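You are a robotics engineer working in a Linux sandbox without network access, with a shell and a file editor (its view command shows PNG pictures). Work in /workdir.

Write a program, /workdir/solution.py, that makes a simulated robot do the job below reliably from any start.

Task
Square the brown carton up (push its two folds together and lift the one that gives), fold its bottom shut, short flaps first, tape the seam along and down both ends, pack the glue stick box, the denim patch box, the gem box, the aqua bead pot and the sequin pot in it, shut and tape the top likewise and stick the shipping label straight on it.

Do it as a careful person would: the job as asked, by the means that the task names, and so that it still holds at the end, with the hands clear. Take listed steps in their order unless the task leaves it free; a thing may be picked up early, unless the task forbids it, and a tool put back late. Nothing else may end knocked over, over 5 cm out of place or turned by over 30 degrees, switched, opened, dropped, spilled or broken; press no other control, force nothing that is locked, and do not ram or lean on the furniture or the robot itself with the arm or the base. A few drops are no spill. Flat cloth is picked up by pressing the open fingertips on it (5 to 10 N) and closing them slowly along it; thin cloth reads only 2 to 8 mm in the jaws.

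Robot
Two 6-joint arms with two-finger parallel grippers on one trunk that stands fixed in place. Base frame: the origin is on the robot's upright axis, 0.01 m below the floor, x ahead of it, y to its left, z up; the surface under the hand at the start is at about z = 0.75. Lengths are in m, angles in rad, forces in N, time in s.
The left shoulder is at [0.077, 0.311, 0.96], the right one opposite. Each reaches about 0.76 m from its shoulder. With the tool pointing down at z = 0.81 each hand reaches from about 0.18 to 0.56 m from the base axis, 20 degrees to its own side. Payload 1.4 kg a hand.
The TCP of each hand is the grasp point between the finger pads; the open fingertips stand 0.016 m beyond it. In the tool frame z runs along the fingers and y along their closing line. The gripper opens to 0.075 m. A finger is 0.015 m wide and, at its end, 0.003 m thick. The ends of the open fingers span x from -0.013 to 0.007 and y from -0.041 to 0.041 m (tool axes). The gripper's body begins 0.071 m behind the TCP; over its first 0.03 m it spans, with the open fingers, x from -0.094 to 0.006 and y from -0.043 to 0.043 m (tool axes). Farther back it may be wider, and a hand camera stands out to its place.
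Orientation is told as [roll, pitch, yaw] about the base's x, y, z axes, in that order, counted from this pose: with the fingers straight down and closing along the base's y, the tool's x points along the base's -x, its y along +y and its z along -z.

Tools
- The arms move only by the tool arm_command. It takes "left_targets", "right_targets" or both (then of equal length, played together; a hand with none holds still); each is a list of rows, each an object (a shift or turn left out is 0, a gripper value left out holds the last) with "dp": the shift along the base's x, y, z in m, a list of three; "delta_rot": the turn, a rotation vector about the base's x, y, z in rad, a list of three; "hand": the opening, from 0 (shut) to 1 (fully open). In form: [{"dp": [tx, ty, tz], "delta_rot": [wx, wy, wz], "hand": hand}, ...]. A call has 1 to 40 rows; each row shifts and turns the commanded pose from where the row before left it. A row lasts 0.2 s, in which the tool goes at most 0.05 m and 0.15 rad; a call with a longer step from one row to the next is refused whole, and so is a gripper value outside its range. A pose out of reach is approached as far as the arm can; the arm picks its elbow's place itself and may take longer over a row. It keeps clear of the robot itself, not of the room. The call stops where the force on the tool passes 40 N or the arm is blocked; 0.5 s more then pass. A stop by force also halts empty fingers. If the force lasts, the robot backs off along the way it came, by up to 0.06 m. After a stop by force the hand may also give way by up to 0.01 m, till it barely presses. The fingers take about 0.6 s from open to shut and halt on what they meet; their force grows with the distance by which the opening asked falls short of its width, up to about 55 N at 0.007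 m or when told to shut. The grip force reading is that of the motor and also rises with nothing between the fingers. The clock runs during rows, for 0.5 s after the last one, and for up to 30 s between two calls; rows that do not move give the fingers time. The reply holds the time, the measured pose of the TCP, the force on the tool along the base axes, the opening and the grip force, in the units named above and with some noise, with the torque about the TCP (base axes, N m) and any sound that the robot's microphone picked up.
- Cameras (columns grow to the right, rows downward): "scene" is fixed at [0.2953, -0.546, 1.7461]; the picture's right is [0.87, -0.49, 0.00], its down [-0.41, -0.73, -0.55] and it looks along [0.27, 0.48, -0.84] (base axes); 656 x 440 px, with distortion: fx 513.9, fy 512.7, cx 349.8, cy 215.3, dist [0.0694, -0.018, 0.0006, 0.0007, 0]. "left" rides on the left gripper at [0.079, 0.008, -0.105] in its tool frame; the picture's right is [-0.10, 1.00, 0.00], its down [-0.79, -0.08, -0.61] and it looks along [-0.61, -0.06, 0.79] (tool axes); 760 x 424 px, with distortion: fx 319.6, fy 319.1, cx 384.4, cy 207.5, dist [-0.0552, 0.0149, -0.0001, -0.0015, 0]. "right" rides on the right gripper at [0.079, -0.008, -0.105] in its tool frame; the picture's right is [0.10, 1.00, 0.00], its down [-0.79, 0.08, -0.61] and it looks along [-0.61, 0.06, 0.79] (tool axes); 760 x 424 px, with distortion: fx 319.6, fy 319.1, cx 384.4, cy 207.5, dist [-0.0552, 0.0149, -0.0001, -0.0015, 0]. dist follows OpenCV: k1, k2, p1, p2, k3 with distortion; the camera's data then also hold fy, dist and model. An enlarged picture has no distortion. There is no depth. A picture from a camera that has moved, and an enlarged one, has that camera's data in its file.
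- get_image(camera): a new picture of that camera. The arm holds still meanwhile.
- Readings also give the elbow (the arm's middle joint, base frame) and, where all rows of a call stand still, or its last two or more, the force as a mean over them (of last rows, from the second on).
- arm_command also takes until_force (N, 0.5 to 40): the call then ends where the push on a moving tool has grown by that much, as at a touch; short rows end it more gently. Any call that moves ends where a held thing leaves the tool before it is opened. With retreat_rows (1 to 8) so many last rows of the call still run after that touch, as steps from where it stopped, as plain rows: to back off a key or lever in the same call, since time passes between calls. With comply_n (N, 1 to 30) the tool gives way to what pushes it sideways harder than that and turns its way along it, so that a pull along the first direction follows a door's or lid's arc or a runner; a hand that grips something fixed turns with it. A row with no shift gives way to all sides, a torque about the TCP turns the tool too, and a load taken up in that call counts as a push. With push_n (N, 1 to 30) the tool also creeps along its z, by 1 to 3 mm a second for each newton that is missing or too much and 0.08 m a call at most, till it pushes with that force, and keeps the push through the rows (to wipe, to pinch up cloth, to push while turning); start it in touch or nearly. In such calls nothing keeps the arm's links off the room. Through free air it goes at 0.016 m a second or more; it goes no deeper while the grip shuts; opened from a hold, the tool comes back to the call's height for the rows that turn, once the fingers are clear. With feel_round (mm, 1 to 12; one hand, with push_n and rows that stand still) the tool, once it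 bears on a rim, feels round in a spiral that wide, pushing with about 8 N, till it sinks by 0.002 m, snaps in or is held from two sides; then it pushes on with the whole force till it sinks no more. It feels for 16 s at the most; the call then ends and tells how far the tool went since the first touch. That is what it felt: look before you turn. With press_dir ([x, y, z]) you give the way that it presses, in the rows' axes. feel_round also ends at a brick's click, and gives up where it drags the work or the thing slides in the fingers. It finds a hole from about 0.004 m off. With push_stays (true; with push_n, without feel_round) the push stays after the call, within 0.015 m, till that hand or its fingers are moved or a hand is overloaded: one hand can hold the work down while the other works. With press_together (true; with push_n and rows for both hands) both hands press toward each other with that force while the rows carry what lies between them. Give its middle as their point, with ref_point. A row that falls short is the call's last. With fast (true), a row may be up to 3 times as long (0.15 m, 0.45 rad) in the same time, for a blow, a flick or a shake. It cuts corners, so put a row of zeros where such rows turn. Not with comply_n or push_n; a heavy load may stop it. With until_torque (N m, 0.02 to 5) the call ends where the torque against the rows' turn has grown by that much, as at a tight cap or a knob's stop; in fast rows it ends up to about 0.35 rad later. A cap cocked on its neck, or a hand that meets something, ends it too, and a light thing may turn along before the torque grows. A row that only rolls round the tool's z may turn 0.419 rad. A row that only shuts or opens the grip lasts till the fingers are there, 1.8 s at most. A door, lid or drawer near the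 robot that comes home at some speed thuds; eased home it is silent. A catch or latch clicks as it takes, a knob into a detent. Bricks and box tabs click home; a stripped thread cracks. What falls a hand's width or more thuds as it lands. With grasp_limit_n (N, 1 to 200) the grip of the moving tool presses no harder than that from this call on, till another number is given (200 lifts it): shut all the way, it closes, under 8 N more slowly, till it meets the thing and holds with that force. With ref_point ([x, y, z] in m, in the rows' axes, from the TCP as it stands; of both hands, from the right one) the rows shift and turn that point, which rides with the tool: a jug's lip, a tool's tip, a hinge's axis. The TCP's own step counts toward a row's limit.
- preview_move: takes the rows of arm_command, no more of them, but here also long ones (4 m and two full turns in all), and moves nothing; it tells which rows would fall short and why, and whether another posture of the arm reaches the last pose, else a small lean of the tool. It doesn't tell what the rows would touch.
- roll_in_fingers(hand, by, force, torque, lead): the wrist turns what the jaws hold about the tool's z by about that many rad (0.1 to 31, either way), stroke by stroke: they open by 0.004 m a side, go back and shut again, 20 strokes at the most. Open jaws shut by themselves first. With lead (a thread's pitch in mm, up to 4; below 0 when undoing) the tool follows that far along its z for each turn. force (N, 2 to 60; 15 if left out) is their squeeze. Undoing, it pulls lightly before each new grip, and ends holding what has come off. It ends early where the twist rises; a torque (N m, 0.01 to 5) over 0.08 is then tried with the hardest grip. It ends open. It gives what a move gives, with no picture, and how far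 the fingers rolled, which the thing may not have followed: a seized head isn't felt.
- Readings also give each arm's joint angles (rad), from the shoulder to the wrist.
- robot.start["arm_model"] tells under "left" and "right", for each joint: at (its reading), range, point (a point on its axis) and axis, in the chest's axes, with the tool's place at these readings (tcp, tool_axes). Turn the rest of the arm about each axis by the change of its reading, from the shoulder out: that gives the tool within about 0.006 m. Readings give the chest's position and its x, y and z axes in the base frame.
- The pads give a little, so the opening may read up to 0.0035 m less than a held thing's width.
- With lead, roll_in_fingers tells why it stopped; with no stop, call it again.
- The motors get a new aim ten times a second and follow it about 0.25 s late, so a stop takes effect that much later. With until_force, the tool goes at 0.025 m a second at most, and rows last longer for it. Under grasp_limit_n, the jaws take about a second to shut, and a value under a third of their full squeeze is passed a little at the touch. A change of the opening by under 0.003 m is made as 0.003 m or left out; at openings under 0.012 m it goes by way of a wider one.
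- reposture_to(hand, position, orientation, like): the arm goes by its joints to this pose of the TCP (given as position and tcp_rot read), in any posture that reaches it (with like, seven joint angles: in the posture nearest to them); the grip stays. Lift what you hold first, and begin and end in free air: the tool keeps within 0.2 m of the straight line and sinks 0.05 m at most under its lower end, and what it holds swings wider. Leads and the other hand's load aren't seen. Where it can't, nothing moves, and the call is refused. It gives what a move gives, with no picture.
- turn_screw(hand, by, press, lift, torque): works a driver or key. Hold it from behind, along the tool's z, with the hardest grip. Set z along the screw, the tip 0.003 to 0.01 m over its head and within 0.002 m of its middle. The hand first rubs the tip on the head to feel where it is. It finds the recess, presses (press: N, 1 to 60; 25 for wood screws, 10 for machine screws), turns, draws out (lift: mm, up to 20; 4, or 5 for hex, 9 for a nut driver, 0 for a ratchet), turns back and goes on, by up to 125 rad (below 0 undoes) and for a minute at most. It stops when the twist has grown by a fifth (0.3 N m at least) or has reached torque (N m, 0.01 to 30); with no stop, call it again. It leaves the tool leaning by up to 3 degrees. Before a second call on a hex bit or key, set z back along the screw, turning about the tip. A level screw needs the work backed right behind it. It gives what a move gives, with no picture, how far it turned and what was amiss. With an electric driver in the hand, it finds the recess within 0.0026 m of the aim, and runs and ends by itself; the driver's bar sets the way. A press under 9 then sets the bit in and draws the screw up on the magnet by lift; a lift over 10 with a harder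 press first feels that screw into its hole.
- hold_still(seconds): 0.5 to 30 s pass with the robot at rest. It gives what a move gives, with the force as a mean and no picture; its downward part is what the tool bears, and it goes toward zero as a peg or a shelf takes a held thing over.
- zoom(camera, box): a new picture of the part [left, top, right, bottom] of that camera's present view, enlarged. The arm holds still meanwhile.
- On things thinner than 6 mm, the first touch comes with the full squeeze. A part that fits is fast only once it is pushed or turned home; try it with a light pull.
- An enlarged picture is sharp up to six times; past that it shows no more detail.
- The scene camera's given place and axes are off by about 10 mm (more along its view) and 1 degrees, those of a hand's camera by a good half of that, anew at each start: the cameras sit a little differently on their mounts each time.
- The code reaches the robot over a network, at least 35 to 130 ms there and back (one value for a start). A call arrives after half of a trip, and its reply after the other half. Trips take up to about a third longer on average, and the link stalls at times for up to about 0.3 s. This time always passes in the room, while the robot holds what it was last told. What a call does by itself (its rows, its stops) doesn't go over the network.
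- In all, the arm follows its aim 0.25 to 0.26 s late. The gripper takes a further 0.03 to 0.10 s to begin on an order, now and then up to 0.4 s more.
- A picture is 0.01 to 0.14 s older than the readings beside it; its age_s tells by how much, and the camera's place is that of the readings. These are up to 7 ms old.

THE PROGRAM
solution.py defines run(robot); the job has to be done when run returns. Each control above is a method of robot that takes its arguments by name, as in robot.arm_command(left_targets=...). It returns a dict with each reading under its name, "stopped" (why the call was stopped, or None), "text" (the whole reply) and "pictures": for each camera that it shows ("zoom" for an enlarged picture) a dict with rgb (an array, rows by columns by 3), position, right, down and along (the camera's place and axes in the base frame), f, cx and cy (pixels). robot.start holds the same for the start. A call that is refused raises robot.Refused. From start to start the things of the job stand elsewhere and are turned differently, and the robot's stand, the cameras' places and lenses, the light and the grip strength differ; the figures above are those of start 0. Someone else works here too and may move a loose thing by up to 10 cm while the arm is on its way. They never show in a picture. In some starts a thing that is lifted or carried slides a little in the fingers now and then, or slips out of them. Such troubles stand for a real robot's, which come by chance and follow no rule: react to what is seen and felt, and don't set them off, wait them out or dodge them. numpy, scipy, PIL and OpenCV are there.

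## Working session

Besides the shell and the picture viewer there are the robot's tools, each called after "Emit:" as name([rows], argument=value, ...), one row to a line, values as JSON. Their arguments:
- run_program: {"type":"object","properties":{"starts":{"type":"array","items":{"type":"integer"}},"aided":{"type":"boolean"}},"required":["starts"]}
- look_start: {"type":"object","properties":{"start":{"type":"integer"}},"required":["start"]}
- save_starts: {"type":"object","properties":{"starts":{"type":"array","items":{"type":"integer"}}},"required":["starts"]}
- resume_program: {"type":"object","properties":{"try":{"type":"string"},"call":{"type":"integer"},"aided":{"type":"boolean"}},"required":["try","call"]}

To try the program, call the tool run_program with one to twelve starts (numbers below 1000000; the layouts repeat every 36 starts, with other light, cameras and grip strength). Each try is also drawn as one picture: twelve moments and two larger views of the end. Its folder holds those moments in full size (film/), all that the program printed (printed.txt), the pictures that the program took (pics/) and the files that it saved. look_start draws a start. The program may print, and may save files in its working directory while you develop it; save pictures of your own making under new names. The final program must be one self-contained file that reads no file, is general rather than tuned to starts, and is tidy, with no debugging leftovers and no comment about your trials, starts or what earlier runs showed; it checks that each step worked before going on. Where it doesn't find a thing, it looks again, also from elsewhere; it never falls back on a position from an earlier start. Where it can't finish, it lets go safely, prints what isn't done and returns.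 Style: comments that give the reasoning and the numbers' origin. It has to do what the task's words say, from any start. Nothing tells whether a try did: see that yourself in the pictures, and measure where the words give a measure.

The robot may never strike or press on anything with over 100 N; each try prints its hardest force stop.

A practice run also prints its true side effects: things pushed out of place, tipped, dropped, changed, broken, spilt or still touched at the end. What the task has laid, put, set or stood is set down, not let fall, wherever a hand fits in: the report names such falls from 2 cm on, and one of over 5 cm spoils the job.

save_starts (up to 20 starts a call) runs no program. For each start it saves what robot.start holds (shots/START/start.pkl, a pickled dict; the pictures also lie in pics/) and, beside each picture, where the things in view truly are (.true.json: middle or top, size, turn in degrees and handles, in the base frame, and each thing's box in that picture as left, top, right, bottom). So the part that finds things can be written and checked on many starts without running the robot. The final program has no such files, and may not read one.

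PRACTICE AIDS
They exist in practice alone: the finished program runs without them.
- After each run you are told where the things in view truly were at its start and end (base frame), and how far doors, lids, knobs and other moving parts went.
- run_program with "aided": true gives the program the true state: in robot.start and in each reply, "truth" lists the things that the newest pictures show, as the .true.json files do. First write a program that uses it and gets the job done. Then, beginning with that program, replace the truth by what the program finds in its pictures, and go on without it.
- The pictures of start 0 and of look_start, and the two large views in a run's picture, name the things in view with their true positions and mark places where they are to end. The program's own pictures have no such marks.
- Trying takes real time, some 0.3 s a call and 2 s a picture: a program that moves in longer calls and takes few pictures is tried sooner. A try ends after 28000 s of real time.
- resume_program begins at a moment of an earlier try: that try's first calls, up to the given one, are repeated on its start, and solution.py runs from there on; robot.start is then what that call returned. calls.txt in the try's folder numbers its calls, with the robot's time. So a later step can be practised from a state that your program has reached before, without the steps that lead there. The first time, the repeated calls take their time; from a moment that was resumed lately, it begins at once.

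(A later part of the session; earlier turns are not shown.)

```bash
cd /workdir && dev/T 67 0 4 9 14 21 30 2>&1 | cut -c1-260 | head -150
```

```text
== 0 0#0 1#76 2#94 3#137 4#270 5#356 6#426 7#468 8#654 9#854 
> #209 has_moved carton
> #246 has_moved carton
> #361 has_moved tape gun
> #441 has_moved carton
> #479 has_moved carton
> #575 has_moved aqua bead pot
> #690 has_moved carton
> #726 has_moved carton
> #740 has_moved carton
>P While folding the short top flaps: a short flap springs back.
> #832 has_moved carton
>P While folding the long top flaps: the fingertip slid off its place on a long flap.
> #973 C moved d[-54 -20 0] r4 c1 f-88@6 | seen d[1 0 0] r0 c0 f89@6 BAD 
> #991 C moved d[-13 -11 1] r1 c-0 f-89@6 | seen d[0 2 -1] r0 c1 f89@6 BAD 
> #1011 C moved d[1 72 1] r10 c-1 f-89@6 | seen d[1 1 -1] r1 c-0 f89@6 BAD 
> #1011 has_moved carton
>P While folding the long top flaps: a move was cut short (stopped in row 5 (right hand): the force on the tool passed its limit at 40 N (th
> #1046 C moved d[-37 83 3] r20 c1 f-92@6 | seen d[2 0 -3] r2 c-2 f92@6 BAD 
> #1065 C moved d[-7 -7 1] r0 c2 f-92@6 | seen d[0 0 -1] r0 c0 f92@6 BAD 
> #1086 C moved d[26 53 0] r17 c-1 f-92@6 | seen d[1 1 0] r0 c-0 f92@6 BAD 
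> #1086 has_moved carton
> #1106 C moved d[2 49 1] r16 c1 f-89@6 | seen d[-1 1 -1] r1 c-1 f89@6 BAD 
> #1106 has_moved carton
>P While folding the long top flaps: the jaws missed the flap.
== 4 0#0 1#76 2#95 3#138 4#215 5#313 6#376 7#402 8#651 9#808 10#911 
> #81 has_moved tape gun
> #420 C moved d[10 11 4] r3 c-0 f4@4 | seen d[4 1 -4] r3 c2 f-16@6 BAD 
> #436 has_moved carton
> #450 has_moved carton
> #500 locate denim patch box False [-2 -1 0] -1
> #503 has_moved denim patch box
> #507 locate denim patch box False [2 1 0] 1
> #510 has_moved denim patch box
> #537 has_moved aqua bead pot
> #566 has_moved sequin pot
> #596 has_moved glue stick box
> #616 has_moved glue stick box
> #665 has_moved carton
>P While folding the short top flaps: a short flap springs back.
> #762 has_moved carton
> #916 has_moved tape gun
>P While taping the top: a move was cut short (out of reach).
>P While taping the top: a move was cut short (out of reach).
>P While taping the top: a move was cut short (out of reach).
>P While taping the top: a move was cut short (out of reach).
> #1171 has_moved tape gun
>P While taping the top: a move was cut short (out of reach).
> GAVE UP 10
== 9 0#0 1#76 2#91 3#341 4#595 5#703 6#773 7#799 8#1049 9#1087 10#1221 11#1318 
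>P While squaring the carton up: a move was cut short (stopped in row 6 (right hand): the arm was blocked (hand on something outside); the c
>P While squaring the carton up: a move was cut short (stopped in row 6 (right hand): the arm was blocked (hand on something outside); the c
>P While squaring the carton up: a move was cut short (stopped in row 6 (right hand): the arm was blocked; the commanded pose is now the mea
>P While squaring the carton up: a move was cut short (stopped in row 6 (right hand): the arm was blocked (hand on something outside); the c
> #355 has_moved carton
> #369 has_moved carton
> #406 has_moved carton
>P While folding the short bottom flaps: the carton has got to where it is hard to reach.
> #419 C moved d[-2 -4 -4] r1 c-1 f-11@2 | seen d[1 4 4] r0 c1 f15@2 BAD 
> #461 has_moved carton
> #472 has_moved carton
> #487 C moved d[-5 3 1] r2 c-1 f17@4 | seen d[4 4 -1] r1 c1 f-17@4 BAD 
> #506 C moved d[-10 -1 1] r1 c-1 f16@4 | seen d[6 0 -1] r0 c0 f-16@4 BAD 
> #518 C moved d[-6 0 1] r0 c-0 f16@4 | seen d[5 -1 -1] r0 c0 f-16@4 BAD 
> #518 has_moved carton
> #530 C moved d[-5 1 1] r0 c-0 f16@4 | seen d[5 0 -1] r0 c0 f-16@4 BAD 
> #530 has_moved carton
> #547 C moved d[-1 1 1] r2 c-1 f16@4 | seen d[5 0 -1] r0 c0 f-16@4 BAD 
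> #595 C moved d[-1 -6 1] r2 c-0 f19@3 | seen d[6 1 -1] r1 c1 f-16@4 BAD 
> #625 C moved d[-8 -2 1] r1 c1 f16@4 | seen d[6 -1 -1] r1 c0 f-16@4 BAD 
> #625 has_moved carton
> #703 C moved d[-9 1 1] r1 c1 f16@4 | seen d[5 0 -1] r0 c-1 f-16@4 BAD 
> #708 has_moved tape gun
> #773 C moved d[-9 2 1] r1 c1 f16@4 | seen d[6 0 -1] r0 c-0 f-16@4 BAD 
== 14 0#0 1#76 2#94 
>P While squaring the carton up: neither fold gives.
>P While squaring the carton up: neither fold gives.
>P While squaring the carton up: neither fold gives.
>P While squaring the carton up: a move was cut short (stopped in row 2 (left hand): the force on the tool passed its limit at 40 N (the rea
>P While squaring the carton up: a move was cut short (stopped in row 2 (left hand): the force on the tool passed its limit at 44 N (the rea
> GAVE UP 2
== 21 0#0 1#76 2#92 3#133 4#239 5#333 6#401 7#426 8#611 9#635 10#735 
> #338 has_moved tape gun
> #546 locate glue stick box True [2 -8 0] 0
> #546 has_moved glue stick box
> #550 locate glue stick box True [1 -8 0] -1
> #576 has_moved denim patch box
> #769 has_moved tape gun
>P While taping the top: a move was cut short (out of reach).
> #833 has_moved tape gun
>P While taping the top: a move was cut short (out of reach).
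> #896 has_moved tape gun
>P While taping the top: a move was cut short (out of reach).
> #960 has_moved tape gun
>P While taping the top: the roller has left the seam.
> #1017 has_moved tape gun
>P While taping the top: a move was cut short (out of reach).
> GAVE UP 10
== 30 0#0 1#76 2#93 3#169 4#273 5#347 6#415 7#441 8#667 9#716 10#1173 
> #352 has_moved tape gun
> #452 has_moved carton
> #516 has_moved carton
> #567 has_moved glue stick box
> #681 has_moved carton
> #695 has_moved carton
>P While folding the long top flaps: the fingertip slid off its place on a long flap.
> #835 C moved d[-20 -6 0] r4 c1 f-103@6 | seen d[1 0 0] r1 c-0 f107@6 BAD 
> #864 C moved d[-5 0 0] r2 c0 f-106@6 | seen d[1 0 0] r1 c-1 f106@6 BAD 
>P While folding the long top flaps: the fingertip slid off its place on a long flap.
> #906 C moved d[79 57 5] r12 c1 f-112@6 | seen d[1 0 -5] r3 c-2 f112@6 BAD 
> #920 C moved d[-2 0 5] r2 c2 f-112@6 | seen d[3 1 -5] r3 c-1 f112@6 BAD 
> #920 has_moved carton
> #934 C moved d[-3 -1 5] r3 c1 f-112@6 | seen d[3 1 -5] r3 c-1 f112@6 BAD 
> #934 has_moved carton
> #960 C moved d[-3 0 0] r3 c1 f-112@6 | seen d[2 0 0] r0 c-1 f112@6 BAD 
>P While folding the long top flaps: a move was cut short (out of reach).
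> #1018 C moved d[17 68 0] r10 c1 f-139@6 | seen d[0 1 0] r0 c0 f139@6 BAD 
> #1047 C moved d[3 3 0] r4 c-0 f-139@6 | seen d[0 -1 0] r1 c-1 f139@6 BAD 
> #1072 C moved d[0 1 0] r1 c1 f-139@6 | seen d[0 0 0] r1 c-1 f139@6 BAD 
> #1072 has_moved carton
> #1173 C moved d[-8 0 0] r4 c1 f-111@6 | seen d[1 0 0] r1 c-1 f111@6 BAD 
> #1206 C moved d[1 2 0] r0 c1 f-111@6 | seen d[-1 -1 0] r1 c-1 f146@6 BAD 
> #1211 has_moved tape gun
```

```bash
cd /workdir && dev/T 67 1 7 11 22 23 29 2>&1 | cut -c1-260 | head -120; dev/Z 67 0 1 4 7 9 11 14 21 22 23 29 30 | cut -c1-240
```

```text
== 1 0#0 1#78 2#94 3#271 4#412 5#508 6#576 7#601 8#792 9#841 10#923 11#993 12#1072 E#1128 
> #107 has_moved carton
> #121 has_moved carton
>P While squaring the carton up: neither fold gives.
> #285 C moved d[1 3 0] r0 c0 f2@5 | seen d[0 -4 0] r0 c-1 f-15@2 BAD 
> #285 has_moved carton
> #513 has_moved tape gun
> #646 has_moved sequin pot
> #673 locate glue stick box True [3 -35 0] -1
> #673 has_moved glue stick box
> #677 locate glue stick box True [4 -35 0] -1
> #705 locate gem box True [3 -28 0] 0
> #705 has_moved gem box
> #709 locate gem box True [4 -27 0] 0
> #733 locate denim patch box True [4 -32 0] -1
> #733 has_moved denim patch box
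> #737 locate denim patch box True [2 -22 0] 0
> #737 has_moved denim patch box
> #763 has_moved aqua bead pot
> #767 has_moved aqua bead pot
> #806 has_moved carton
> #820 has_moved carton
> #928 locate tape gun True [0 -7 0] -1
> #928 has_moved tape gun
> #932 locate tape gun True [1 -6 0] 0
== 7 0#0 1#76 2#93 3#257 4#335 5#424 6#492 7#518 8#737 9#761 10#849 11#917 12#999 E#1054 
>P While squaring the carton up: a move was cut short (stopped in row 2 (right hand): the force on the tool passed its limit at 54 N (the re
>P While squaring the carton up: a move was cut short (stopped in row 2 (left hand): the force on the tool passed its limit at 40 N (the rea
> #429 has_moved tape gun
> #529 has_moved carton
> #588 locate sequin pot False [-16 -32 0] 0
> #592 has_moved sequin pot
> #621 locate glue stick box True [8 6 0] 1
> #621 has_moved glue stick box
> #625 locate glue stick box True [11 6 0] 1
> #737 locate glue stick box False [0 0 0] 0 [0.369 0.017 0.736] 4
> #854 has_moved tape gun
> #1004 locate tape gun True [0 -6 0] 0
> #1004 has_moved tape gun
> #1008 locate tape gun True [0 -7 0] 0
>P While putting the tape gun back: the tape gun is no longer in the right hand.
> #1034 locate tape gun True [6 -2 0] -1
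> #1054 has_moved tape gun
== 11 0#0 1#76 2#94 3#135 4#243 5#473 6#541 7#567 8#750 9#774 10#917 11#1012 12#1183 E#1200 
>P While folding the long bottom flaps: the fingertip slid off its place on a long flap.
>P While folding the long bottom flaps: a move was cut short (out of reach).
> #478 has_moved tape gun
> #951 has_moved tape gun
> #1030 locate label feeder True [12 -7 0] -2
>P While sticking the label on: the label can't be made out on its feeder.
> #1129 has_moved carton
> #1200 has_moved tape gun
== 22 0#0 1#76 2#94 3#138 4#238 5#315 6#383 7#409 8#595 9#619 10#720 11#819 12#909 E#933 
> #320 has_moved tape gun
> #420 has_moved carton
> #489 has_moved glue stick box
> #545 locate denim patch box False [84 13 0] 2
> #548 has_moved denim patch box
> #756 has_moved tape gun
> #857 has_moved carton
> #914 locate tape gun True [-8 -9 0] 0
> #914 has_moved tape gun
> #918 locate tape gun True [-9 -10 0] -1
> #933 has_moved tape gun
== 23 0#0 1#76 2#94 3#216 4#334 5#437 6#507 7#533 8#766 9#933 10#1042 11#1112 12#1190 E#1212 
> #244 has_moved carton
> #273 has_moved carton
> #442 has_moved tape gun
> #544 has_moved carton
> #555 has_moved carton
> #598 has_moved sequin pot
> #628 has_moved gem box
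> #658 has_moved aqua bead pot
> #687 has_moved denim patch box
> #717 has_moved glue stick box
> #780 has_moved carton
>P While folding the short top flaps: a short flap springs back.
> #1042 C moved d[10 7 0] r5 c-1 f14@7 | seen d[1 0 0] r0 c0 f-14@7 BAD 
> #1047 has_moved tape gun
> #1195 locate tape gun True [7 1 0] -1
> #1195 has_moved tape gun
> #1199 locate tape gun True [6 2 0] 0
== 29 0#0 1#76 2#94 3#142 4#245 5#343 6#442 7#468 8#698 9#722 10#804 11#873 12#956 E#980 
> #391 has_moved carton
> #442 C moved d[-2 3 1] r2 c0 f15@3 | seen d[3 -4 -1] r1 c-1 f-15@3 BAD 
>P While packing: a move was cut short (stopped in row 7 (left hand): the held thing left the tool; the commanded pose is now the measured o
> #666 has_moved glue stick box
> #670 has_moved glue stick box
> #809 has_moved tape gun
> #961 locate tape gun True [7 -2 0] 0
> #961 has_moved tape gun
> #965 locate tape gun True [7 -3 0] 0
> #980 has_moved tape gun
== 0 9#1025:force 9#1286:force 
== 1 12#1093:force 
== 4 10#954:arm 10#966:right hand out of reach, approached as far as the arm can: row 1 (row  10#1017:arm 10#1029:right hand out of reach, approached as far as the arm can: row 1 (row  10#1080:arm 10#1092:right hand out of reach, approached
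== 7 2#117:force 2#162:force 12#1017:thud 
== 9 2#107:stopped in row 6 (right hand): the arm was blocked (hand on something  2#140:stopped in row 6 (right hand): the arm was blocked (hand on something  2#175:stopped in row 6 (right hand): the arm was blocked; the commanded pose 2#20
== 11 4#352:arm 
== 14 2#256:force 2#338:force 
== 21 10#808:arm 10#811:the left forearm leant on something, up to 7 N 10#871:arm 10#874:the left forearm leant on something, up to 8 N 10#935:arm 10#938:the left forearm leant on something, up to 8 N 10#1056:arm 10#1059:the left forearm le
== 22 
== 23 
== 29 7#640:lost 
== 30 9#996:body 
```

```bash
cd /workdir && cat dev/k70_carton.py
```

```text
# ----------------------------------------------------------------------------
# Squaring the carton up, carrying it and turning it over
# ----------------------------------------------------------------------------
# The right fingertip's way round the right wall's lower crease: corner angle (degrees), radius and distance outside
# the wall; the squeeze between the two folds (N); and the share of the left hand's leaning away and following that is done.
UNFOLDING = np.array([(2, 0.17, 0.01, 3, 0), (2, 0.17, 0.01, 20, 0), (6, 0.17, 0.01, 21, 0), (14, 0.169, 0.012, 20, 0),
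                      (30, 0.165, 0.012, 9, 0), (48, 0.163, 0.011, 4, 0), (60, 0.161, 0.01, 2, 0), (75, 0.158, 0.008, 2, 0.35),
                      (92, 0.155, 0.006, 1, 0.75), (110, 0.155, 0.006, 1, 1), (124, 0.155, 0.006, 1, 1), (135, 0.155, 0.006, 1, 1)])
SET_TIME = 50  # s; a crease keeps 0.6 of the angle that it was bent to, and two thirds if it is held there so long
SQUARE_ENOUGH = 68 * DEG  # the short flaps do the rest as they go in between the long ones
PINCH_FORCE, SLIDE_FORCE = 12.0, 8.0
FLAP_OPENING, FLAP_GRIP = 0.04, 25.0


def plan_unfolding(bench, follow):
    """The left tip follows by that much, to get room for leaning away from the left wall as it comes over."""
    carton = bench.carton.changed(bench.carton.pose @ Pose(0.009 * EY))  # the right tip first pushes it up to the left one
    rows = UNFOLDING[UNFOLDING[:, 0] * DEG > carton.corner - 8 * DEG]
    angle, radius, outside, squeeze, done = np.vstack([rows[:1], rows[:1], rows]).T
    angle, done = angle * DEG, done - done[0]
    apart, above = np.zeros((2, len(angle)))
    apart[:2], above[0], squeeze[:2] = 0.022, 0.05, 0
    fold = carton.pose @ Pose(vec(0, LONG / 2 - follow * done, -CARD))
    right = vec(0, -LONG - apart, CARD + above) + apply(rot(-EX, angle), vec(0, -radius, -outside))
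    along, across = fold.R[0].T[:2]
    # The right fingers lean over their fold and the left ones away from theirs, so that it is the right fold that rises.
    cost = tilt(ATTITUDES) ** 2 + 3 * dot(ATTITUDES[..., 1], along) ** 2
    to_go = 62 * DEG - np.arctan2(-ATTITUDES[..., 2] @ across, -ATTITUDES[:, 2, 2])
    # Rubber tips jam on the table, so the left one climbs its wall a little before it goes anywhere.
    climb = 0.018 * (angle > 55 * DEG)
    left = Pose(fold @ vec(0, 0.004 - climb / np.tan(angle), above + climb), rot(-along, to_go[:, None] * done / done[-1]) @ ATTITUDES[:, None])
    options = {LEFT: (left @ Pose(-TIP), cost + excess(overhang(ATTITUDES, -across), -0.17, 0.05)),
               RIGHT: (Pose(fold @ right, ATTITUDES[:, None]) @ Pose(-TIP), cost + ((overhang(ATTITUDES, across) - 0.15) / 0.05) ** 2)}
    # Beyond 115 degrees the left wall may lean on the left hand: that takes about 1 N.
    states = [carton.changed(carton.pose @ Pose(-follow * share * EY), min(a, 115 * DEG)) for a, share in zip(angle, done)]
    pushes = {LEFT: -np.outer(squeeze, across) - np.outer((2 + squeeze / 5) * (squeeze > 2), EZ), RIGHT: np.outer(squeeze, across)}
    score, plan = bench.weigh(options, dict.fromkeys(SIDES, 0), [state.boxes() for state in states], (CARTON, BOARD), pushes=pushes)
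    return score + (follow / 0.1) ** 2, (plan, pushes, states[-1].sheared(np.pi / 2))


def square_up(bench):
    """Push the two folds together, lift the right one, and take it well past square, since the creases spring back."""
    arms = bench.arms
    if bench.carton.corner > SQUARE_ENOUGH:
        return

    def plans(bench=bench):
        return [plan_unfolding(bench, follow) for follow in (0, 0.04, 0.08)]

    def rate(bench):
        return min(score for score, _ in plans(bench))

    if rate(bench) > 3:
        bring_carton(bench, None, rate, lambda x, y, yaw: ((x - 0.44) / 0.06) ** 2 + ((y + 0.08) / 0.1) ** 2 + ((yaw - 10) / 20) ** 2)
    plan, pushes, squared = approach(bench, CARTON, "square the carton up", plans, 0)
    flat, across, squeeze = bench.carton, bench.carton.pose.R[:, 1], length(pushes[RIGHT])
    for side, rise in bench.touch_table({side: plan[side][1] for side in (SIDES if flat.is_flat else [LEFT])}).items():
        plan[side] = plan[side].shifted(rise)
    arms.move(step_of(plan, 1), speed=0.04)
    arms.settle(RIGHT, tries=2)
    for k, force in list(enumerate(squeeze))[2:]:
        if force > squeeze[k - 1] > 0:
            arms.press(step_of(pushes, k), rows=6)
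        else:
            arms.move(step_of(plan, k), speed=0.06, push=step_of(pushes, k))
        if force < 2.5:
            arms.settle(LEFT, tolerance=0.004, tries=2)
        behind = [(arms.pose(side).p - arms.aim[side].p) @ across for side in SIDES]
        require(behind[0] - behind[1] < 0.032, "neither fold gives")
    bench.carton = squared
    bench.wait(SET_TIME)
    arms.move({RIGHT: [*plan[RIGHT][-2:-4:-1], plan[RIGHT][-4].shifted(-0.07 * across)]}, speed=0.08, push=dict.fromkeys(SIDES, ZERO))
    arms.move({LEFT: plan[LEFT][-1].shifted(0.025 * across + 0.04 * EZ)}, speed=0.08)
    find_carton(bench, squared.sheared(50 * DEG), flat)
    require(bench.carton.corner > SQUARE_ENOUGH, "the carton does not stay square")


def upright(x, y, yaw, end):
    """The pose of the carton's middle when it stands with `end` up. At yaw 0 a long wall faces the robot."""
    return Pose(vec(x, y, 0), rot(EZ, yaw) @ rot(EY, np.pi / 2 if end == BOTTOM else -np.pi / 2))


def crowding(bench, points, gap):
    """The cost of the carton, given by points all over it, having less than `gap` to the other things."""
    return excess((bench.clutter + bench.things(bench.places)).distance(points).min(-1), gap, -gap / 2)


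def footing(bench, middle):
    """The cost of the carton's middle being near the table's front edge."""
    return excess((bench.edge.inv() @ middle)[..., 0], 0.1, -0.035)


def flap_grips(width):
    """Ways to take a flap in the jaws, in the flap's frame, and their costs."""
    across, slant, face = grid(np.linspace(-1, 1, 5), np.arange(-60, 61, 10) * DEG, (-1, 1))
    grips = Pose(vec(FLAP - 0.022, across * (width / 2 - 0.038), 0), rot(EZ, slant) @ axes(-EX, face[:, None] * EY))
    return grips, 0.5 * slant**2 + 0.2 * across**2


def plan_carries(bench, goal, cost, end):
    """Scored plans for taking the carton to `goal` by an open flap at `end`, just clear of the table."""
    carton = bench.carton
    # Level fingers would bring the forearm onto the robot's body, so they take a lying carton a little from above.
    pitch = 12 * DEG * np.cross(carton.pose.R[:, 0] * (1 if end == TOP else -1), EZ)
    states = ([carton] * 2 + [carton.put(carton.middle.turned(pitch).toward(goal, share), bench.table + 0.016) for share in np.linspace(0, 1, 5)]
              + [carton.put(goal, bench.table)] * 2)
    way, boxes = stacked([state.pose for state in states]), [state.boxes() for state in states]
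    points = (way @ carton.pose.inv())[:, None] @ boxes[0].balls()[:, :3]
    cost = cost + crowding(bench, points[3:], 0.014).max() + crowding(bench, points[-1], 0.025) + footing(bench, goal.p)
    grips, costs = flap_grips(vec(LONG, SHORT, LONG, SHORT)[:, None])
    is_open = np.broadcast_to(carton.flaps[end, :, None] < 25 * DEG, grips.shape)
    grips = (carton.pose.inv() @ carton.flap_frames()[end, :, None] @ grips[None].shifted(vec((0.05, 0), 0, 0)[:, None, None]))[:, is_open]
    strokes = way @ grips[np.r_[0, [1] * (len(way) - 2), 0], np.arange(grips.shape[1])[:, None]]
    strokes = strokes.turned(np.outer(np.arange(len(way)) < 2, pitch), strokes.p[:, 1:2])
    # The pads hold little twist, so the weight must not have a long lever about their closing line.
    lever = np.abs(dot(np.cross(stacked([state.middle for state in states]).p - strokes.p, EZ), strokes.R[..., 1])).max(1)
    plans = [bench.weigh({side: (strokes, cost + np.resize(costs, len(strokes)) + excess(lever, 0.03, 0.025))}, {side: FLAP_OPENING}, boxes, (), True) for side in SIDES]
    return [(score, (plan, states[-1])) for score, plan in plans]


def grip_flaps(bench, plan):
    """Slip the jaws over the flaps' edges and shut them. The card reads 3 mm."""
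    bench.arms.settle(*plan, tolerance=0.004, tries=2)
    bench.arms.move(step_of(plan, 1), speed=0.06)
    bench.arms.jaws(dict.fromkeys(plan, 0), grasp_limit_n=FLAP_GRIP)
    require(all(0.0015 < bench.arms.opening(side) < 0.007 for side in plan), "the jaws missed the flap")


def carry_by_flap(bench, goals, end):
    """Set the carton's middle at the best of the `goals` (poses with their costs)."""
    arms = bench.arms
    plan, carried = approach(bench, CARTON, "carry the carton", lambda: sum((plan_carries(bench, *goal, end) for goal in goals), []), FLAP_OPENING)
    (side, stroke), = plan.items()
    grip_flaps(bench, plan)
    before, bench.carton = bench.carton, carried
    arms.move({side: stroke[2:-1]}, speed=0.1)
    arms.jaws({side: FLAP_OPENING})
    arms.move({side: arms.aim[side] @ stroke[-2].inv() @ stroke[-1]}, speed=0.1)
    find_carton(bench, before)


def plan_slide(bench, goal, cost, axis):
    """`axis` points from the right fingertip to the left one, in the carton's axes."""
    carton, flat = bench.carton, bench.carton.is_flat
    shares, shape = vec(0, 0, 0, 0.33, 0.67, 1, 1), carton.boxes().at(carton.middle.inv())
    way = carton.middle.toward(carton.put(goal, bench.table).middle, shares)
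    # Its corners swing out as it turns, so it may have to swerve.
    swerves = vec(*grid(*[np.linspace(-0.045, 0.045, 7)] * 2), 0)[:, None] * (shares % 1 > 0)[:, None]
    costs = crowding(bench, way.shifted(swerves)[:, 3:6, None] @ shape.balls(0.03)[:, :3], 0.014).max(1) + 10 * length(swerves[:, 3])
    way, cost = way.shifted(swerves[costs.argmin()]), cost + costs.min() + footing(bench, goal.p)
    states = [carton.put(middle, bench.table) for middle in way]
    # Low on a lying carton, which would shear otherwise.
    height = carton.middle.p[2] if carton.up is not None else bench.table + (0.004 if flat else 0.02)
    left, options = unit(way.R @ axis * (1, 1, 0)), {}
    line = vec(*way.p.T[:2], height)[:, None] + left[:, None] * np.arange(-0.25, 0.25, 0.001)[:, None]
    within = np.flatnonzero(carton.boxes().distance(line[0] + 0.002 * EZ) < 0.003)
    off, rise = 0.016 * vec(1, 1, 0, 0, 0, 0, 1)[:, None], np.outer((1, 0, 0, 0, 0, 0, 1), 0.046 * EZ)
    for side, out, edge in zip(SIDES, (left, -left), (within[-1] - 1, within[0] + 1)):
        # Fingers that lean away would wedge a flat carton up, and those that lean far over would ride onto it. On a wall they lean away.
        leaning = overhang(ATTITUDES[:, None], -out[:, None])
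        unfit = excess(leaning.min(1), 0.1, -0.15) + excess(leaning.max(1), 0.3, 0.2) if flat else excess(leaning.min(1), -0.4, -0.15)
        options[side] = Pose(line[:, edge] + off * out + rise, ATTITUDES[:, None]) @ Pose(-TIP), cost / 2 + tilt(ATTITUDES) ** 2 + unfit
    pushes = {side: MIRROR[side] * SLIDE_FORCE * left * (off == 0) for side in SIDES}
    score, plan = bench.weigh(options, dict.fromkeys(SIDES, 0), [state.boxes() for state in states], (CARTON, BOARD), pushes=pushes)
    return score, (plan, pushes, states[-1])


def slide_carton(bench, goals):
    """Slide the carton to the best of the `goals`, between two fingertips on its ends or, while it is flat, on its flaps' edges."""
    arms, flat = bench.arms, bench.carton.is_flat
    pinches = [EY * np.sign(bench.carton.pose.R[:, 1] @ (-0.5, 1, 0))] + [EX, -EX] * int(flat)
    plan, pushes, slid = approach(bench, CARTON, "slide the carton", lambda: [plan_slide(bench, *goal, axis) for goal in goals for axis in pinches], 0)
    if flat:
        plan = {side: plan[side].shifted(rise) for side, rise in bench.touch_table(step_of(plan, 1)).items()}
    else:
        arms.settle(*SIDES, tolerance=0.003, tries=2)
    before, bench.carton = bench.carton, slid
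    for k in range(1, len(plan[LEFT]) - 1):
        arms.move(step_of(plan, k), speed=0.04, push=step_of(pushes, k))
        if k != 2:
            arms.settle(*SIDES, tolerance=0.003, tries=2)
    arms.press(dict.fromkeys(SIDES, ZERO))
    arms.move({side: [plan[side][-1].shifted(-0.04 * EZ), plan[side][-1]] for side in SIDES}, speed=0.05)
    find_carton(bench, before)


def choose_site(bench, posture, rate, wish):
    """The best place for the carton, its score and how cramped it is. `rate` scores the work there, and sites near `wish` are tried first."""
    x, y, yaw = grid(np.arange(0.34, 0.55, 0.02), np.arange(-0.24, 0.15, 0.02), np.arange(-27, 64, 5) * DEG)
    sites = planar(x, y, 0, yaw)
    cramped = crowding(bench, sites[:, None] @ bench.carton.put(posture, bench.table).boxes().balls(0.03)[:, :3], 0.035)
    costs, best = wish(x, y, yaw / DEG) + cramped + footing(bench, sites.p), (HOPELESS, None)
    for _ in range(25):
        k = costs.argmin()
        if costs[k] + 2 > best[0]:
            break
        score = rate(bench.supposing(carton=bench.carton.put(sites[k] @ posture, bench.table)))
        best = min(best, (costs[k] + score, sites[k] @ posture, score, cramped[k]), key=lambda scored: scored[0])
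        costs += min(score, 4) * np.exp(-(length(vec(x - x[k], y - y[k], 0.25 * (yaw - yaw[k]))) / 0.03) ** 2)
    require(best[1] is not None, "there is no room for the carton")
    return best[1:]


def wish_to_stay(bench):
    (x0, y0, _), yaw0 = bench.carton.middle.p, bench.carton.lid.yaw / DEG - 90
    return lambda x, y, yaw: ((x - x0) / 0.08) ** 2 + ((y - y0) / 0.08) ** 2 + ((yaw - yaw0) / 30) ** 2


def rate_standing_up(bench, end):
    goals = [upright(*bench.carton.middle.p[:2], yaw, end) for yaw in np.arange(0, 360, 30) * DEG]
    return min(score for goal in goals for score, _ in plan_carries(bench, goal, 0, end))


def bring_carton(bench, end, rate, wish):
    """Get the carton to where the work ahead can be done: carried by a flap with `end` up, or if that is None, slid as it is."""
    if end is not None and bench.carton.flaps[end].min() > 25 * DEG:
        end = None
    if end not in (None, bench.carton.up) and rate_standing_up(bench, end) > 3:
        bring_carton(bench, None, lambda there: rate_standing_up(there, end), lambda x, y, yaw: ((x - 0.46) / 0.06) ** 2 + ((y + 0.04) / 0.1) ** 2 + ((yaw - 21) / 20) ** 2)
    middle = bench.carton.middle
    posture = Pose(R=rot(EZ, np.arctan(middle.R[0, 1] / middle.R[1, 1])) @ middle.R) if end is None else upright(0, 0, 0, end)
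    site, score, cramped = choose_site(bench, posture, rate, wish)
    # What the wrist can't do in one go is done by way of another pose, the less readily the more often.
    for detour in (1.5, 3, 6, 12, None):
        if end in (None, bench.carton.up) and rate(bench) + footing(bench, bench.carton.middle.p) < score + footing(bench, site.p) + (detour or 12) ** 0.7:
            return
        require(detour, "the carton can't be brought to where the hands reach it")
        if end is None:
            slide_carton(bench, [(site, 0), (bench.carton.middle.toward(site, 0.5), detour + cramped)])
        else:
            carry_by_flap(bench, [(site.turned(turn * EZ).shifted(shift), 0.3 * abs(wrap(turn, np.pi)) + (detour + cramped) * (abs(wrap(turn, np.pi)) + length(shift) > 0.01))
                                  for turn in np.arange(0, 360, 30) * DEG for shift in (ZERO, 0.05 * EX, -0.05 * EY)], end)


def plan_roll(bench, wall, shift, turn):
    """Scored plan for rolling the upturned carton onto a long `wall`, to end shifted and turned about the vertical."""
    carton, start = bench.carton, bench.carton.middle
    way_round = 1 if wall == BACK_WALL else -1
    shape, axis = carton.boxes().at(start.inv()), start.R[:, 1] * way_round
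    edge, hinge = vec(HINGE[0] + FLAP, 0, way_round * (SHORT / 2 + CARD)), vec(-0.022, 0, -way_round * 0.06)
    end = carton.put(start.turned(axis * np.pi / 2).turned(turn * EZ).shifted(shift), bench.table).middle
    # Held there, it hangs tipped by some 30 degrees. Once it is well past the dead point of 43, its edge slides back.
    early = end.shifted(-0.055 * end.R[:, 0])
    landing = early.turned(np.outer(vec(-60, -40, -19) * DEG, rot(EZ, turn) @ axis), early @ edge)
    hanging = start.turned(30 * DEG * axis, start @ hinge)
    hanging = hanging.shifted((bench.table + 0.025 - (hanging @ edge)[2]) * EZ)
    way = stacked([start, start, hanging, landing[0].shifted(0.025 * EZ), *landing, end, end])
    cost = (crowding(bench, way[2:, None] @ shape.balls()[:, :3], 0.025).max() + footing(bench, early @ edge + 0.05 * EX)
            + footing(bench, end.p) + turn**2)
    gaps = np.r_[0.035, np.zeros(len(way) - 2), 0.035]
    turned = rot(EZ, turn * (np.arange(len(way)) > 2) * vec(0, 0.5, 1)[:, None, None]) @ ATTITUDES[:, None]
    turned = turned.reshape(-1, len(way), 3, 3)
    options, inward = {}, {}
    for side, short in carton.left_to_right(SHORT_WALLS).items():
        out = 1 if short == LEFT_WALL else -1
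        inward[side] = -out * way.R[..., 1]
        tips = Pose(way @ (hinge + out * vec(0, LONG / 2 + CARD + gaps, 0)), turned)
        options[side] = tips @ Pose(-TIP), cost / 2 + 3 * (1 - dot(turned[..., 2], inward[side]).min(-1))
    pushes = {side: PINCH_FORCE * inward[side] * (gaps == 0)[:, None] for side in SIDES}
    score, plan = bench.weigh(options, dict.fromkeys(SIDES, 0), [shape.at(pose) for pose in way], pushes=pushes)
    lying = carton.put(end, bench.table)
    if score < HOPELESS:  # from there it has to be stood up by a flap
        score += min(rate_standing_up(bench.supposing(carton=lying), TOP), 3)
    return score, (plan, pushes, lying)


def roll_over(bench):
    """Two shut fingertips on the short walls make a hinge, by which the carton is rolled over its lower edge."""
    arms = bench.arms
    if bench.carton.up != BOTTOM:
        return

    def plans():
        middle, yaw = bench.carton.middle.p, bench.carton.lid.yaw - np.pi / 2
        far = max(LONG_WALLS, key=lambda wall: bench.carton.walls().p[wall, 0])
        return [plan_roll(bench, far, vec(x - middle[0], y, 0), to * DEG - yaw) for x, y, to in zip(*grid((0.45, 0.5), (-0.03, 0.02), (0, 25)))]

    plan, pushes, lying = approach(bench, CARTON, "turn the carton over", plans, 0)
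    arms.settle(*SIDES, tolerance=0.004, tries=2)
    arms.move(step_of(plan, 1), speed=0.04)
    before, bench.carton = bench.carton, lying
    for k in range(1, len(plan[LEFT]) - 1):
        arms.move(step_of(plan, k), speed=0.05, push=step_of(pushes, k))
    arms.press(dict.fromkeys(SIDES, ZERO))
    arms.move(step_of(plan, -1), speed=0.06)
    find_carton(bench, before)
    require(bench.carton.up != BOTTOM, "the carton fell back")
```

```bash
cd /workdir && dev/X 67 14 2 | cut -c1-220 | head -90; cat dev/X; cat dev/Q; ls -d tries/* 2>/dev/null | tail -3; ls
```

```text
> STEP 2 #94 t=164
>P While squaring the carton up: neither fold gives.
> #126 C (.390,-.067,-16) upNone c2 0,0,-0,-0 0,-0,0,0 | moved d[-6 9 0] r2 c0 f-0@3 
>P While squaring the carton up: neither fold gives.
> #162 C (.388,-.056,-16) upNone c2 0,0,0,-0 0,-0,1,0 | moved d[-1 10 0] r0 c-0 f1@6 
>P While squaring the carton up: neither fold gives.
> #196 C (.385,-.046,-17) upNone c2 0,-0,0,-0 0,-0,0,0 | moved d[-3 8 0] r0 c0 f0@2 
> #237 C (.379,.007,-10) upNone c2 0,-0,0,-0 0,0,0,0 | moved d[-41 147 0] r13 c-0 f0@2 
>P While squaring the carton up: a move was cut short (stopped in row 2 (left hand): the force on the tool passed its limit at 40 N (the readings are 
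> #278 C (.366,-.045,-10) upNone c2 0,-0,0,-0 0,-0,0,0 | moved d[-54 95 0] r13 c0 f0@0 
> #319 C (.382,-.001,-7) upNone c2 0,-0,0,-0 0,0,0,0 | moved d[-38 139 0] r10 c0 f0@0 
>P While squaring the carton up: a move was cut short (stopped in row 2 (left hand): the force on the tool passed its limit at 44 N (the readings are 
> GAVE UP 2
#!/bin/bash
# X run start step [step2]: the '>' lines of a step
f=/workdir/runs/$(printf %03d $1)_start$2/log.txt
awk -v a=$3 -v z=${4:-$3} '/^> STEP/{on=($3>=a&&$3<=z)} on' $f | grep -E "${G:-^>}" | sed -E 's/  +/ /g; s/\[ /[/g; s/\| seen.*[0-9] (BAD)?/\1/; s/0\./\./g' | cut -c1-${W:-150}
#!/bin/bash
W=${W:-230} /workdir/dev/P "$@" | grep -v repo | sed -E 's/ r\[[-0-9 ]*\]//g; s/ w\.0//g; s/ W=[0-9.]*$//; s/\| seen.*//'
dev
pics
runs
shots
solution.py
start0
```

```bash
cd /workdir && dev/Q 67 14 94 127 | cut -c1-250; echo; dev/Q 66 14 94 130 | cut -c1-250 | head -40; grep -n "def touch_table" -A28 dev/k50_bench.py
```

```text
#94 | R[.387 -.55 .824] e[0 2 -2] F[0 1 -6] w46.8
> STEP 2 #94 t=164
- square the carton up 1.8
- left margin .46 z[-.09 -.33 -.94] cam[-.97 .26 0. ] -> z[-.22 -.86 -.47] cam[-.97 .25 -.01]
- right margin .55 z[.17 -.04 -.98] cam[-.95 .25 -.17] -> z[.17 -.04 -.98] cam[-.95 .25 -.17]
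#95 | L[.448 .141 .803] e[-3 1 -5] F[-11 4 2]
#96 | R[.387 -.55 .826] e[0 2 0] F[1 -1 -4]
#97 | R[.339 -.288 .807] e[-3 0 -1] F[7 -1 0]
#101 | L[.448 .14 .772] e[-3 0 -3] F[-1 0 4] | R[.338 -.288 .774] e[-4 0 -2] F[0 0 3]
#102 | L[.449 .139 .774] e[-1 -1 -2] F[-6 2 1] | R[.342 -.288 .774] e[0 0 -2] F[-7 -1 2]
#103 | L[.448 .139 .755] e[-2 -1 2] F[-3 2 8] | R[.34 -.289 .762] e[-1 0 7] F[0 0 12]
#104 | L[.449 .139 .756] e[-2 -1 0] F[-2 2 4] | R[.341 -.288 .761] e[0 0 0] F[3 0 -3]
#105 | L[.448 .139 .755] e[-2 -1 0] F[-4 5 8] | R[.344 -.27 .763] e[-3 -3 1] F[-8 -7 6] C[.425, .019, .749] y-104 t0
#106 | L[.451 .14 .754] e[1 1 -1] F[6 22 10] | R[.341 -.274 .761] e[-6 -7 0] F[-4 -24 -2] C[.425, .02, .75] y-104 t1
#107 | L[.451 .14 .754] e[1 1 -2] F[9 23 10] | R[.341 -.274 .762] e[-6 -7 0] F[-4 -26 -4]
#108 | L[.45 .14 .754] e[0 0 -1] F[4 20 10] | R[.339 -.269 .794] e[-9 -6 -1] F[-7 -24 -4] C[.424, .02, .759] y-104 t4
#109 | L[.449 .14 .755] e[-1 0 0] F[5 4 2] | R[.343 -.261 .838] e[-9 -15 0] F[-4 -14 -3] C[.425, .022, .772] y-104 t10
#110 | L[.45 .142 .756] e[-1 2 1] F[8 1 0] | R[.344 -.246 .882] e[-16 -31 3] F[-4 -13 -1] C[.425, .027, .785] y-105 t16
>P While squaring the carton up: neither fold gives.
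#111 | L[.451 .15 .756] e[1 10 1] F[-1 2 -3] C[.426, .034, .785] y-105 t16
#113 | R[.345 -.238 .881] e[-14 -22 2] F[-2 -1 0] C[.426, .035, .785] y-105 t17
#115 | L[.45 .146 .758] e[-1 -3 1] F[0 0 1] w9.8 C[.42, .02, .748] y-106 t0
#116 | L[.448 .126 .811] e[-4 -2 -2] F[1 1 -5] w1.0
#117 | L[.268 .459 1.019] e[-2 -1 -1] F[6 2 4] w1.0
#118 | R[.343 -.242 .882] e[-3 -6 0] F[0 -1 0] w1.0
#119 | R[.269 -.461 1.02 ] e[-1 -1 0] F[0 2 -4] w1.0
#120 | L[.307 .093 .961] e[-4 2 -6] F[-3 3 1] w1.0
#121 | L[.309 .091 .961] e[-2 0 -5] F[0 2 2] w74.6
#122 | R[.316 -.252 .96 ] e[-3 0 -2] F[0 -2 2] w1.0
#123 | R[.316 -.251 .96 ] e[-3 1 -2] F[0 -1 2] w74.6
> #126 C (.390,-.067,-16) upNone c2 0,0,-0,-0 0,-0,0,0 | moved d[-6 9 0] r2 c0 f-0@3 
- square the carton up 1.9
- left margin .46 z[-.09 -.33 -.94] cam[-.97 .26 0. ] -> z[-.24 -.85 -.47] cam[-.96 .26 .01]
- right margin .37 z[0. 0. -1.] cam[-.97 .26 0. ] -> z[0. 0. -1.] cam[-.97 .26 0. ]
#127 | L[.309 .091 .961] e[-2 0 -5] F[0 1 2]

#94 | R[.334 -.289 .805] e[-7 -1 -3] F[1 1 4]
#98 | R[.337 -.29 .805] e[-4 -2 -3] F[-3 0 0]
#99 | R[.342 -.287 .807] e[1 1 -1] F[0 1 -4]
#100 | L[.448 .14 .756] e[-2 0 -1] F[2 1 4] | R[.339 -.288 .761] e[-2 1 3] F[-1 0 8]
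#101 | L[.448 .14 .756] e[-2 0 -2] F[5 5 7] | R[.344 -.269 .761] e[-3 -2 3] F[-9 -8 7] C[.425, .02, .748] y-104 t0
#102 | L[.45 .141 .754] e[0 2 -3] F[12 21 11] | R[.341 -.273 .761] e[-5 -6 3] F[-6 -24 -2] C[.425, .021, .748] y-104 t0
#103 | L[.45 .141 .754] e[0 2 -3] F[7 22 10] | R[.341 -.274 .761] e[-5 -6 3] F[-7 -26 -2]
#104 | L[.449 .141 .755] e[-1 1 -3] F[10 19 10] | R[.343 -.267 .796] e[-4 -3 4] F[-7 -23 -2] C[.425, .021, .748] y-104 t0
#105 | L[.449 .14 .756] e[-1 1 -2] F[6 5 3] | R[.35 -.25 .839] e[-2 -3 4] F[-3 -11 -2] C[.425, .02, .749] y-104 t0
#106 | L[.448 .14 .757] e[-1 1 -1] F[8 0 -1] | R[.36 -.218 .882] e[1 -2 6] F[-3 -6 -2] C[.425, .019, .749] y-103 t0
#107 | L[.448 .141 .765] e[0 11 -11] F[1 5 -7] | R[.365 -.197 .899] e[0 -8 2] F[-8 -8 0] C[.425, .02, .753] y-103 t2
#108 | L[.45 .137 .774] e[3 7 -2] F[2 6 -6] C[.425, .016, .758] y-104 t4
#109 | L[.45 .136 .774] e[2 7 -1] F[5 6 -6] C[.425, .015, .758] y-104 t4
#110 | L[.45 .12 .77] e[7 9 -4] F[-1 4 1] | R[.367 -.185 .917] e[-2 -9 4] F[-7 -8 2] C[.423, -.003, .757] y-105 t4
#111 | L[.447 .115 .772] e[4 3 -1] F[0 5 2] C[.421, -.008, .759] y-105 t5
#112 | L[.434 .106 .776] e[-8 -5 2] F[-1 4 1] C[.412, -.018, .761] y-103 t6
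#113 | L[.434 .089 .763] e[-3 0 -7] F[-11 1 2] | R[.372 -.165 .916] e[0 -4 -1] F[-9 -6 -1] C[.411, -.037, .756] y-103 t4
#114 | L[.435 .088 .767] e[-2 -1 -4] F[-4 1 -3] C[.411, -.038, .757] y-103 t4
#115 | L[.437 .088 .77 ] e[-1 -1 -1] F[0 0 -7] C[.412, -.039, .759] y-104 t5
#116 | L[.435 .078 .762] e[0 2 -6] F[-11 0 2] | R[.378 -.137 .908] e[-1 -4 -2] F[-8 -7 -2] C[.409, -.048, .757] y-104 t4
#117 | L[.434 .077 .767] e[-1 0 -1] F[-8 0 1] C[.408, -.05, .76] y-104 t5
#118 | L[.433 .079 .769] e[-3 -3 1] F[-10 -1 3] | R[.386 -.101 .892] e[-2 -1 -2] F[-8 -6 0] C[.408, -.047, .76] y-104 t6
#119 | L[.434 .087 .771] e[-3 -1 3] F[-10 -1 2] | R[.392 -.079 .877] e[-1 -2 1] F[-8 -9 0] C[.411, -.043, .761] y-105 t6
#120 | L[.438 .087 .769] e[1 -1 1] F[10 0 -4] C[.411, -.043, .76] y-105 t5
#123 | L[.439 .087 .766] e[2 -1 -2] F[7 0 -4] | R[.355 -.229 .916] e[-1 -1 -2] F[7 3 0] C[.412, -.046, .748] y-105 t0
#124 | L[.443 .109 .812] e[0 -3 4] F[0 -2 -4]
#125 | L[.316 .121 1.034] e[-2 -2 -1] F[7 1 3]
#126 | L[.314 .121 1.033] e[-4 -2 -2] F[7 1 2] w75.0
#127 | R[.304 -.219 1.051] e[0 0 -1] F[1 -2 -5]
#128 | R[.304 -.218 1.051] e[-1 2 -1] F[1 -1 -4] w75.0
> #131 C (.403,-.057,-15) upNone c87 0,0,0,-0 0,0,0,1 | moved d[5 7 0] r1 c-3 f1@7 
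> STEP 3 #131 t=264
- carry the carton 1.2
- right margin .13 z[.94 .26 -.22] cam[.23 -.96 -.13] -> z[.4 -.31 -.87] cam[-.63 .6 -.5 ]
178:    def touch_table(self, goals):
179-        """Set the fingertips on the table under their goals. Returns the shifts by which it is higher than the pictures said."""
180-        low = {side: goal.shifted((self.table - 0.004 - (goal @ TIP)[2]) * EZ) for side, goal in goals.items()}
181-        self.arms.move({side: pose.shifted(0.022 * EZ) for side, pose in low.items()}, speed=0.06)
182-        self.arms.settle(*goals, tolerance=0.003, tries=3)
183-        self.arms.move(low, speed=0.04)
184-        return {side: np.clip((self.arms.pose(side) @ TIP)[2] - self.table, -0.004, 0.006) * EZ for side in goals}
185-
186-    def withdraw(self, side):
187-        """Draw a hand straight away from whatever it is at, upward or backward."""
188-        here = self.arms.aim[side]
189-        ways = unit(np.vstack([vec(*grid(*[(-1, 0, 1)] * 3)) + 0.6 * (EZ - here.R[:, 2]), EZ, -here.R[:, 2]]))
190-        strokes = here.shifted(ways[:, None] * np.linspace(0.01, 0.06, 6)[:, None])
191-        space = self.free_air(side, self.arms.opening(side))
192-        q, room = arm_posture(side, strokes)
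193-        if space.spare(arm_posture(side, here)[0]) < 0.01:
194-            spare = np.minimum(space.spare(q), 0.01)
195-            merit = spare.mean(1) + 3 * spare.min(1) + np.minimum(room.min(1), 0) + 0.005 * ways @ (EZ - here.R[:, 2])
196-            self.arms.move({side: strokes[merit.argmax()]}, speed=0.06)
197-
198-    def rest(self, *sides):
199-        self.travel({side: REST[side] for side in sides or SIDES})
200-
201-    def wait(self, seconds):
202-        for part in np.diff(np.linspace(0, seconds, int(seconds // 30) + 2)):
203-            self.arms.reply = self.robot.hold_still(seconds=float(part))
204-
205-
206-def step_of(plan, index):
```

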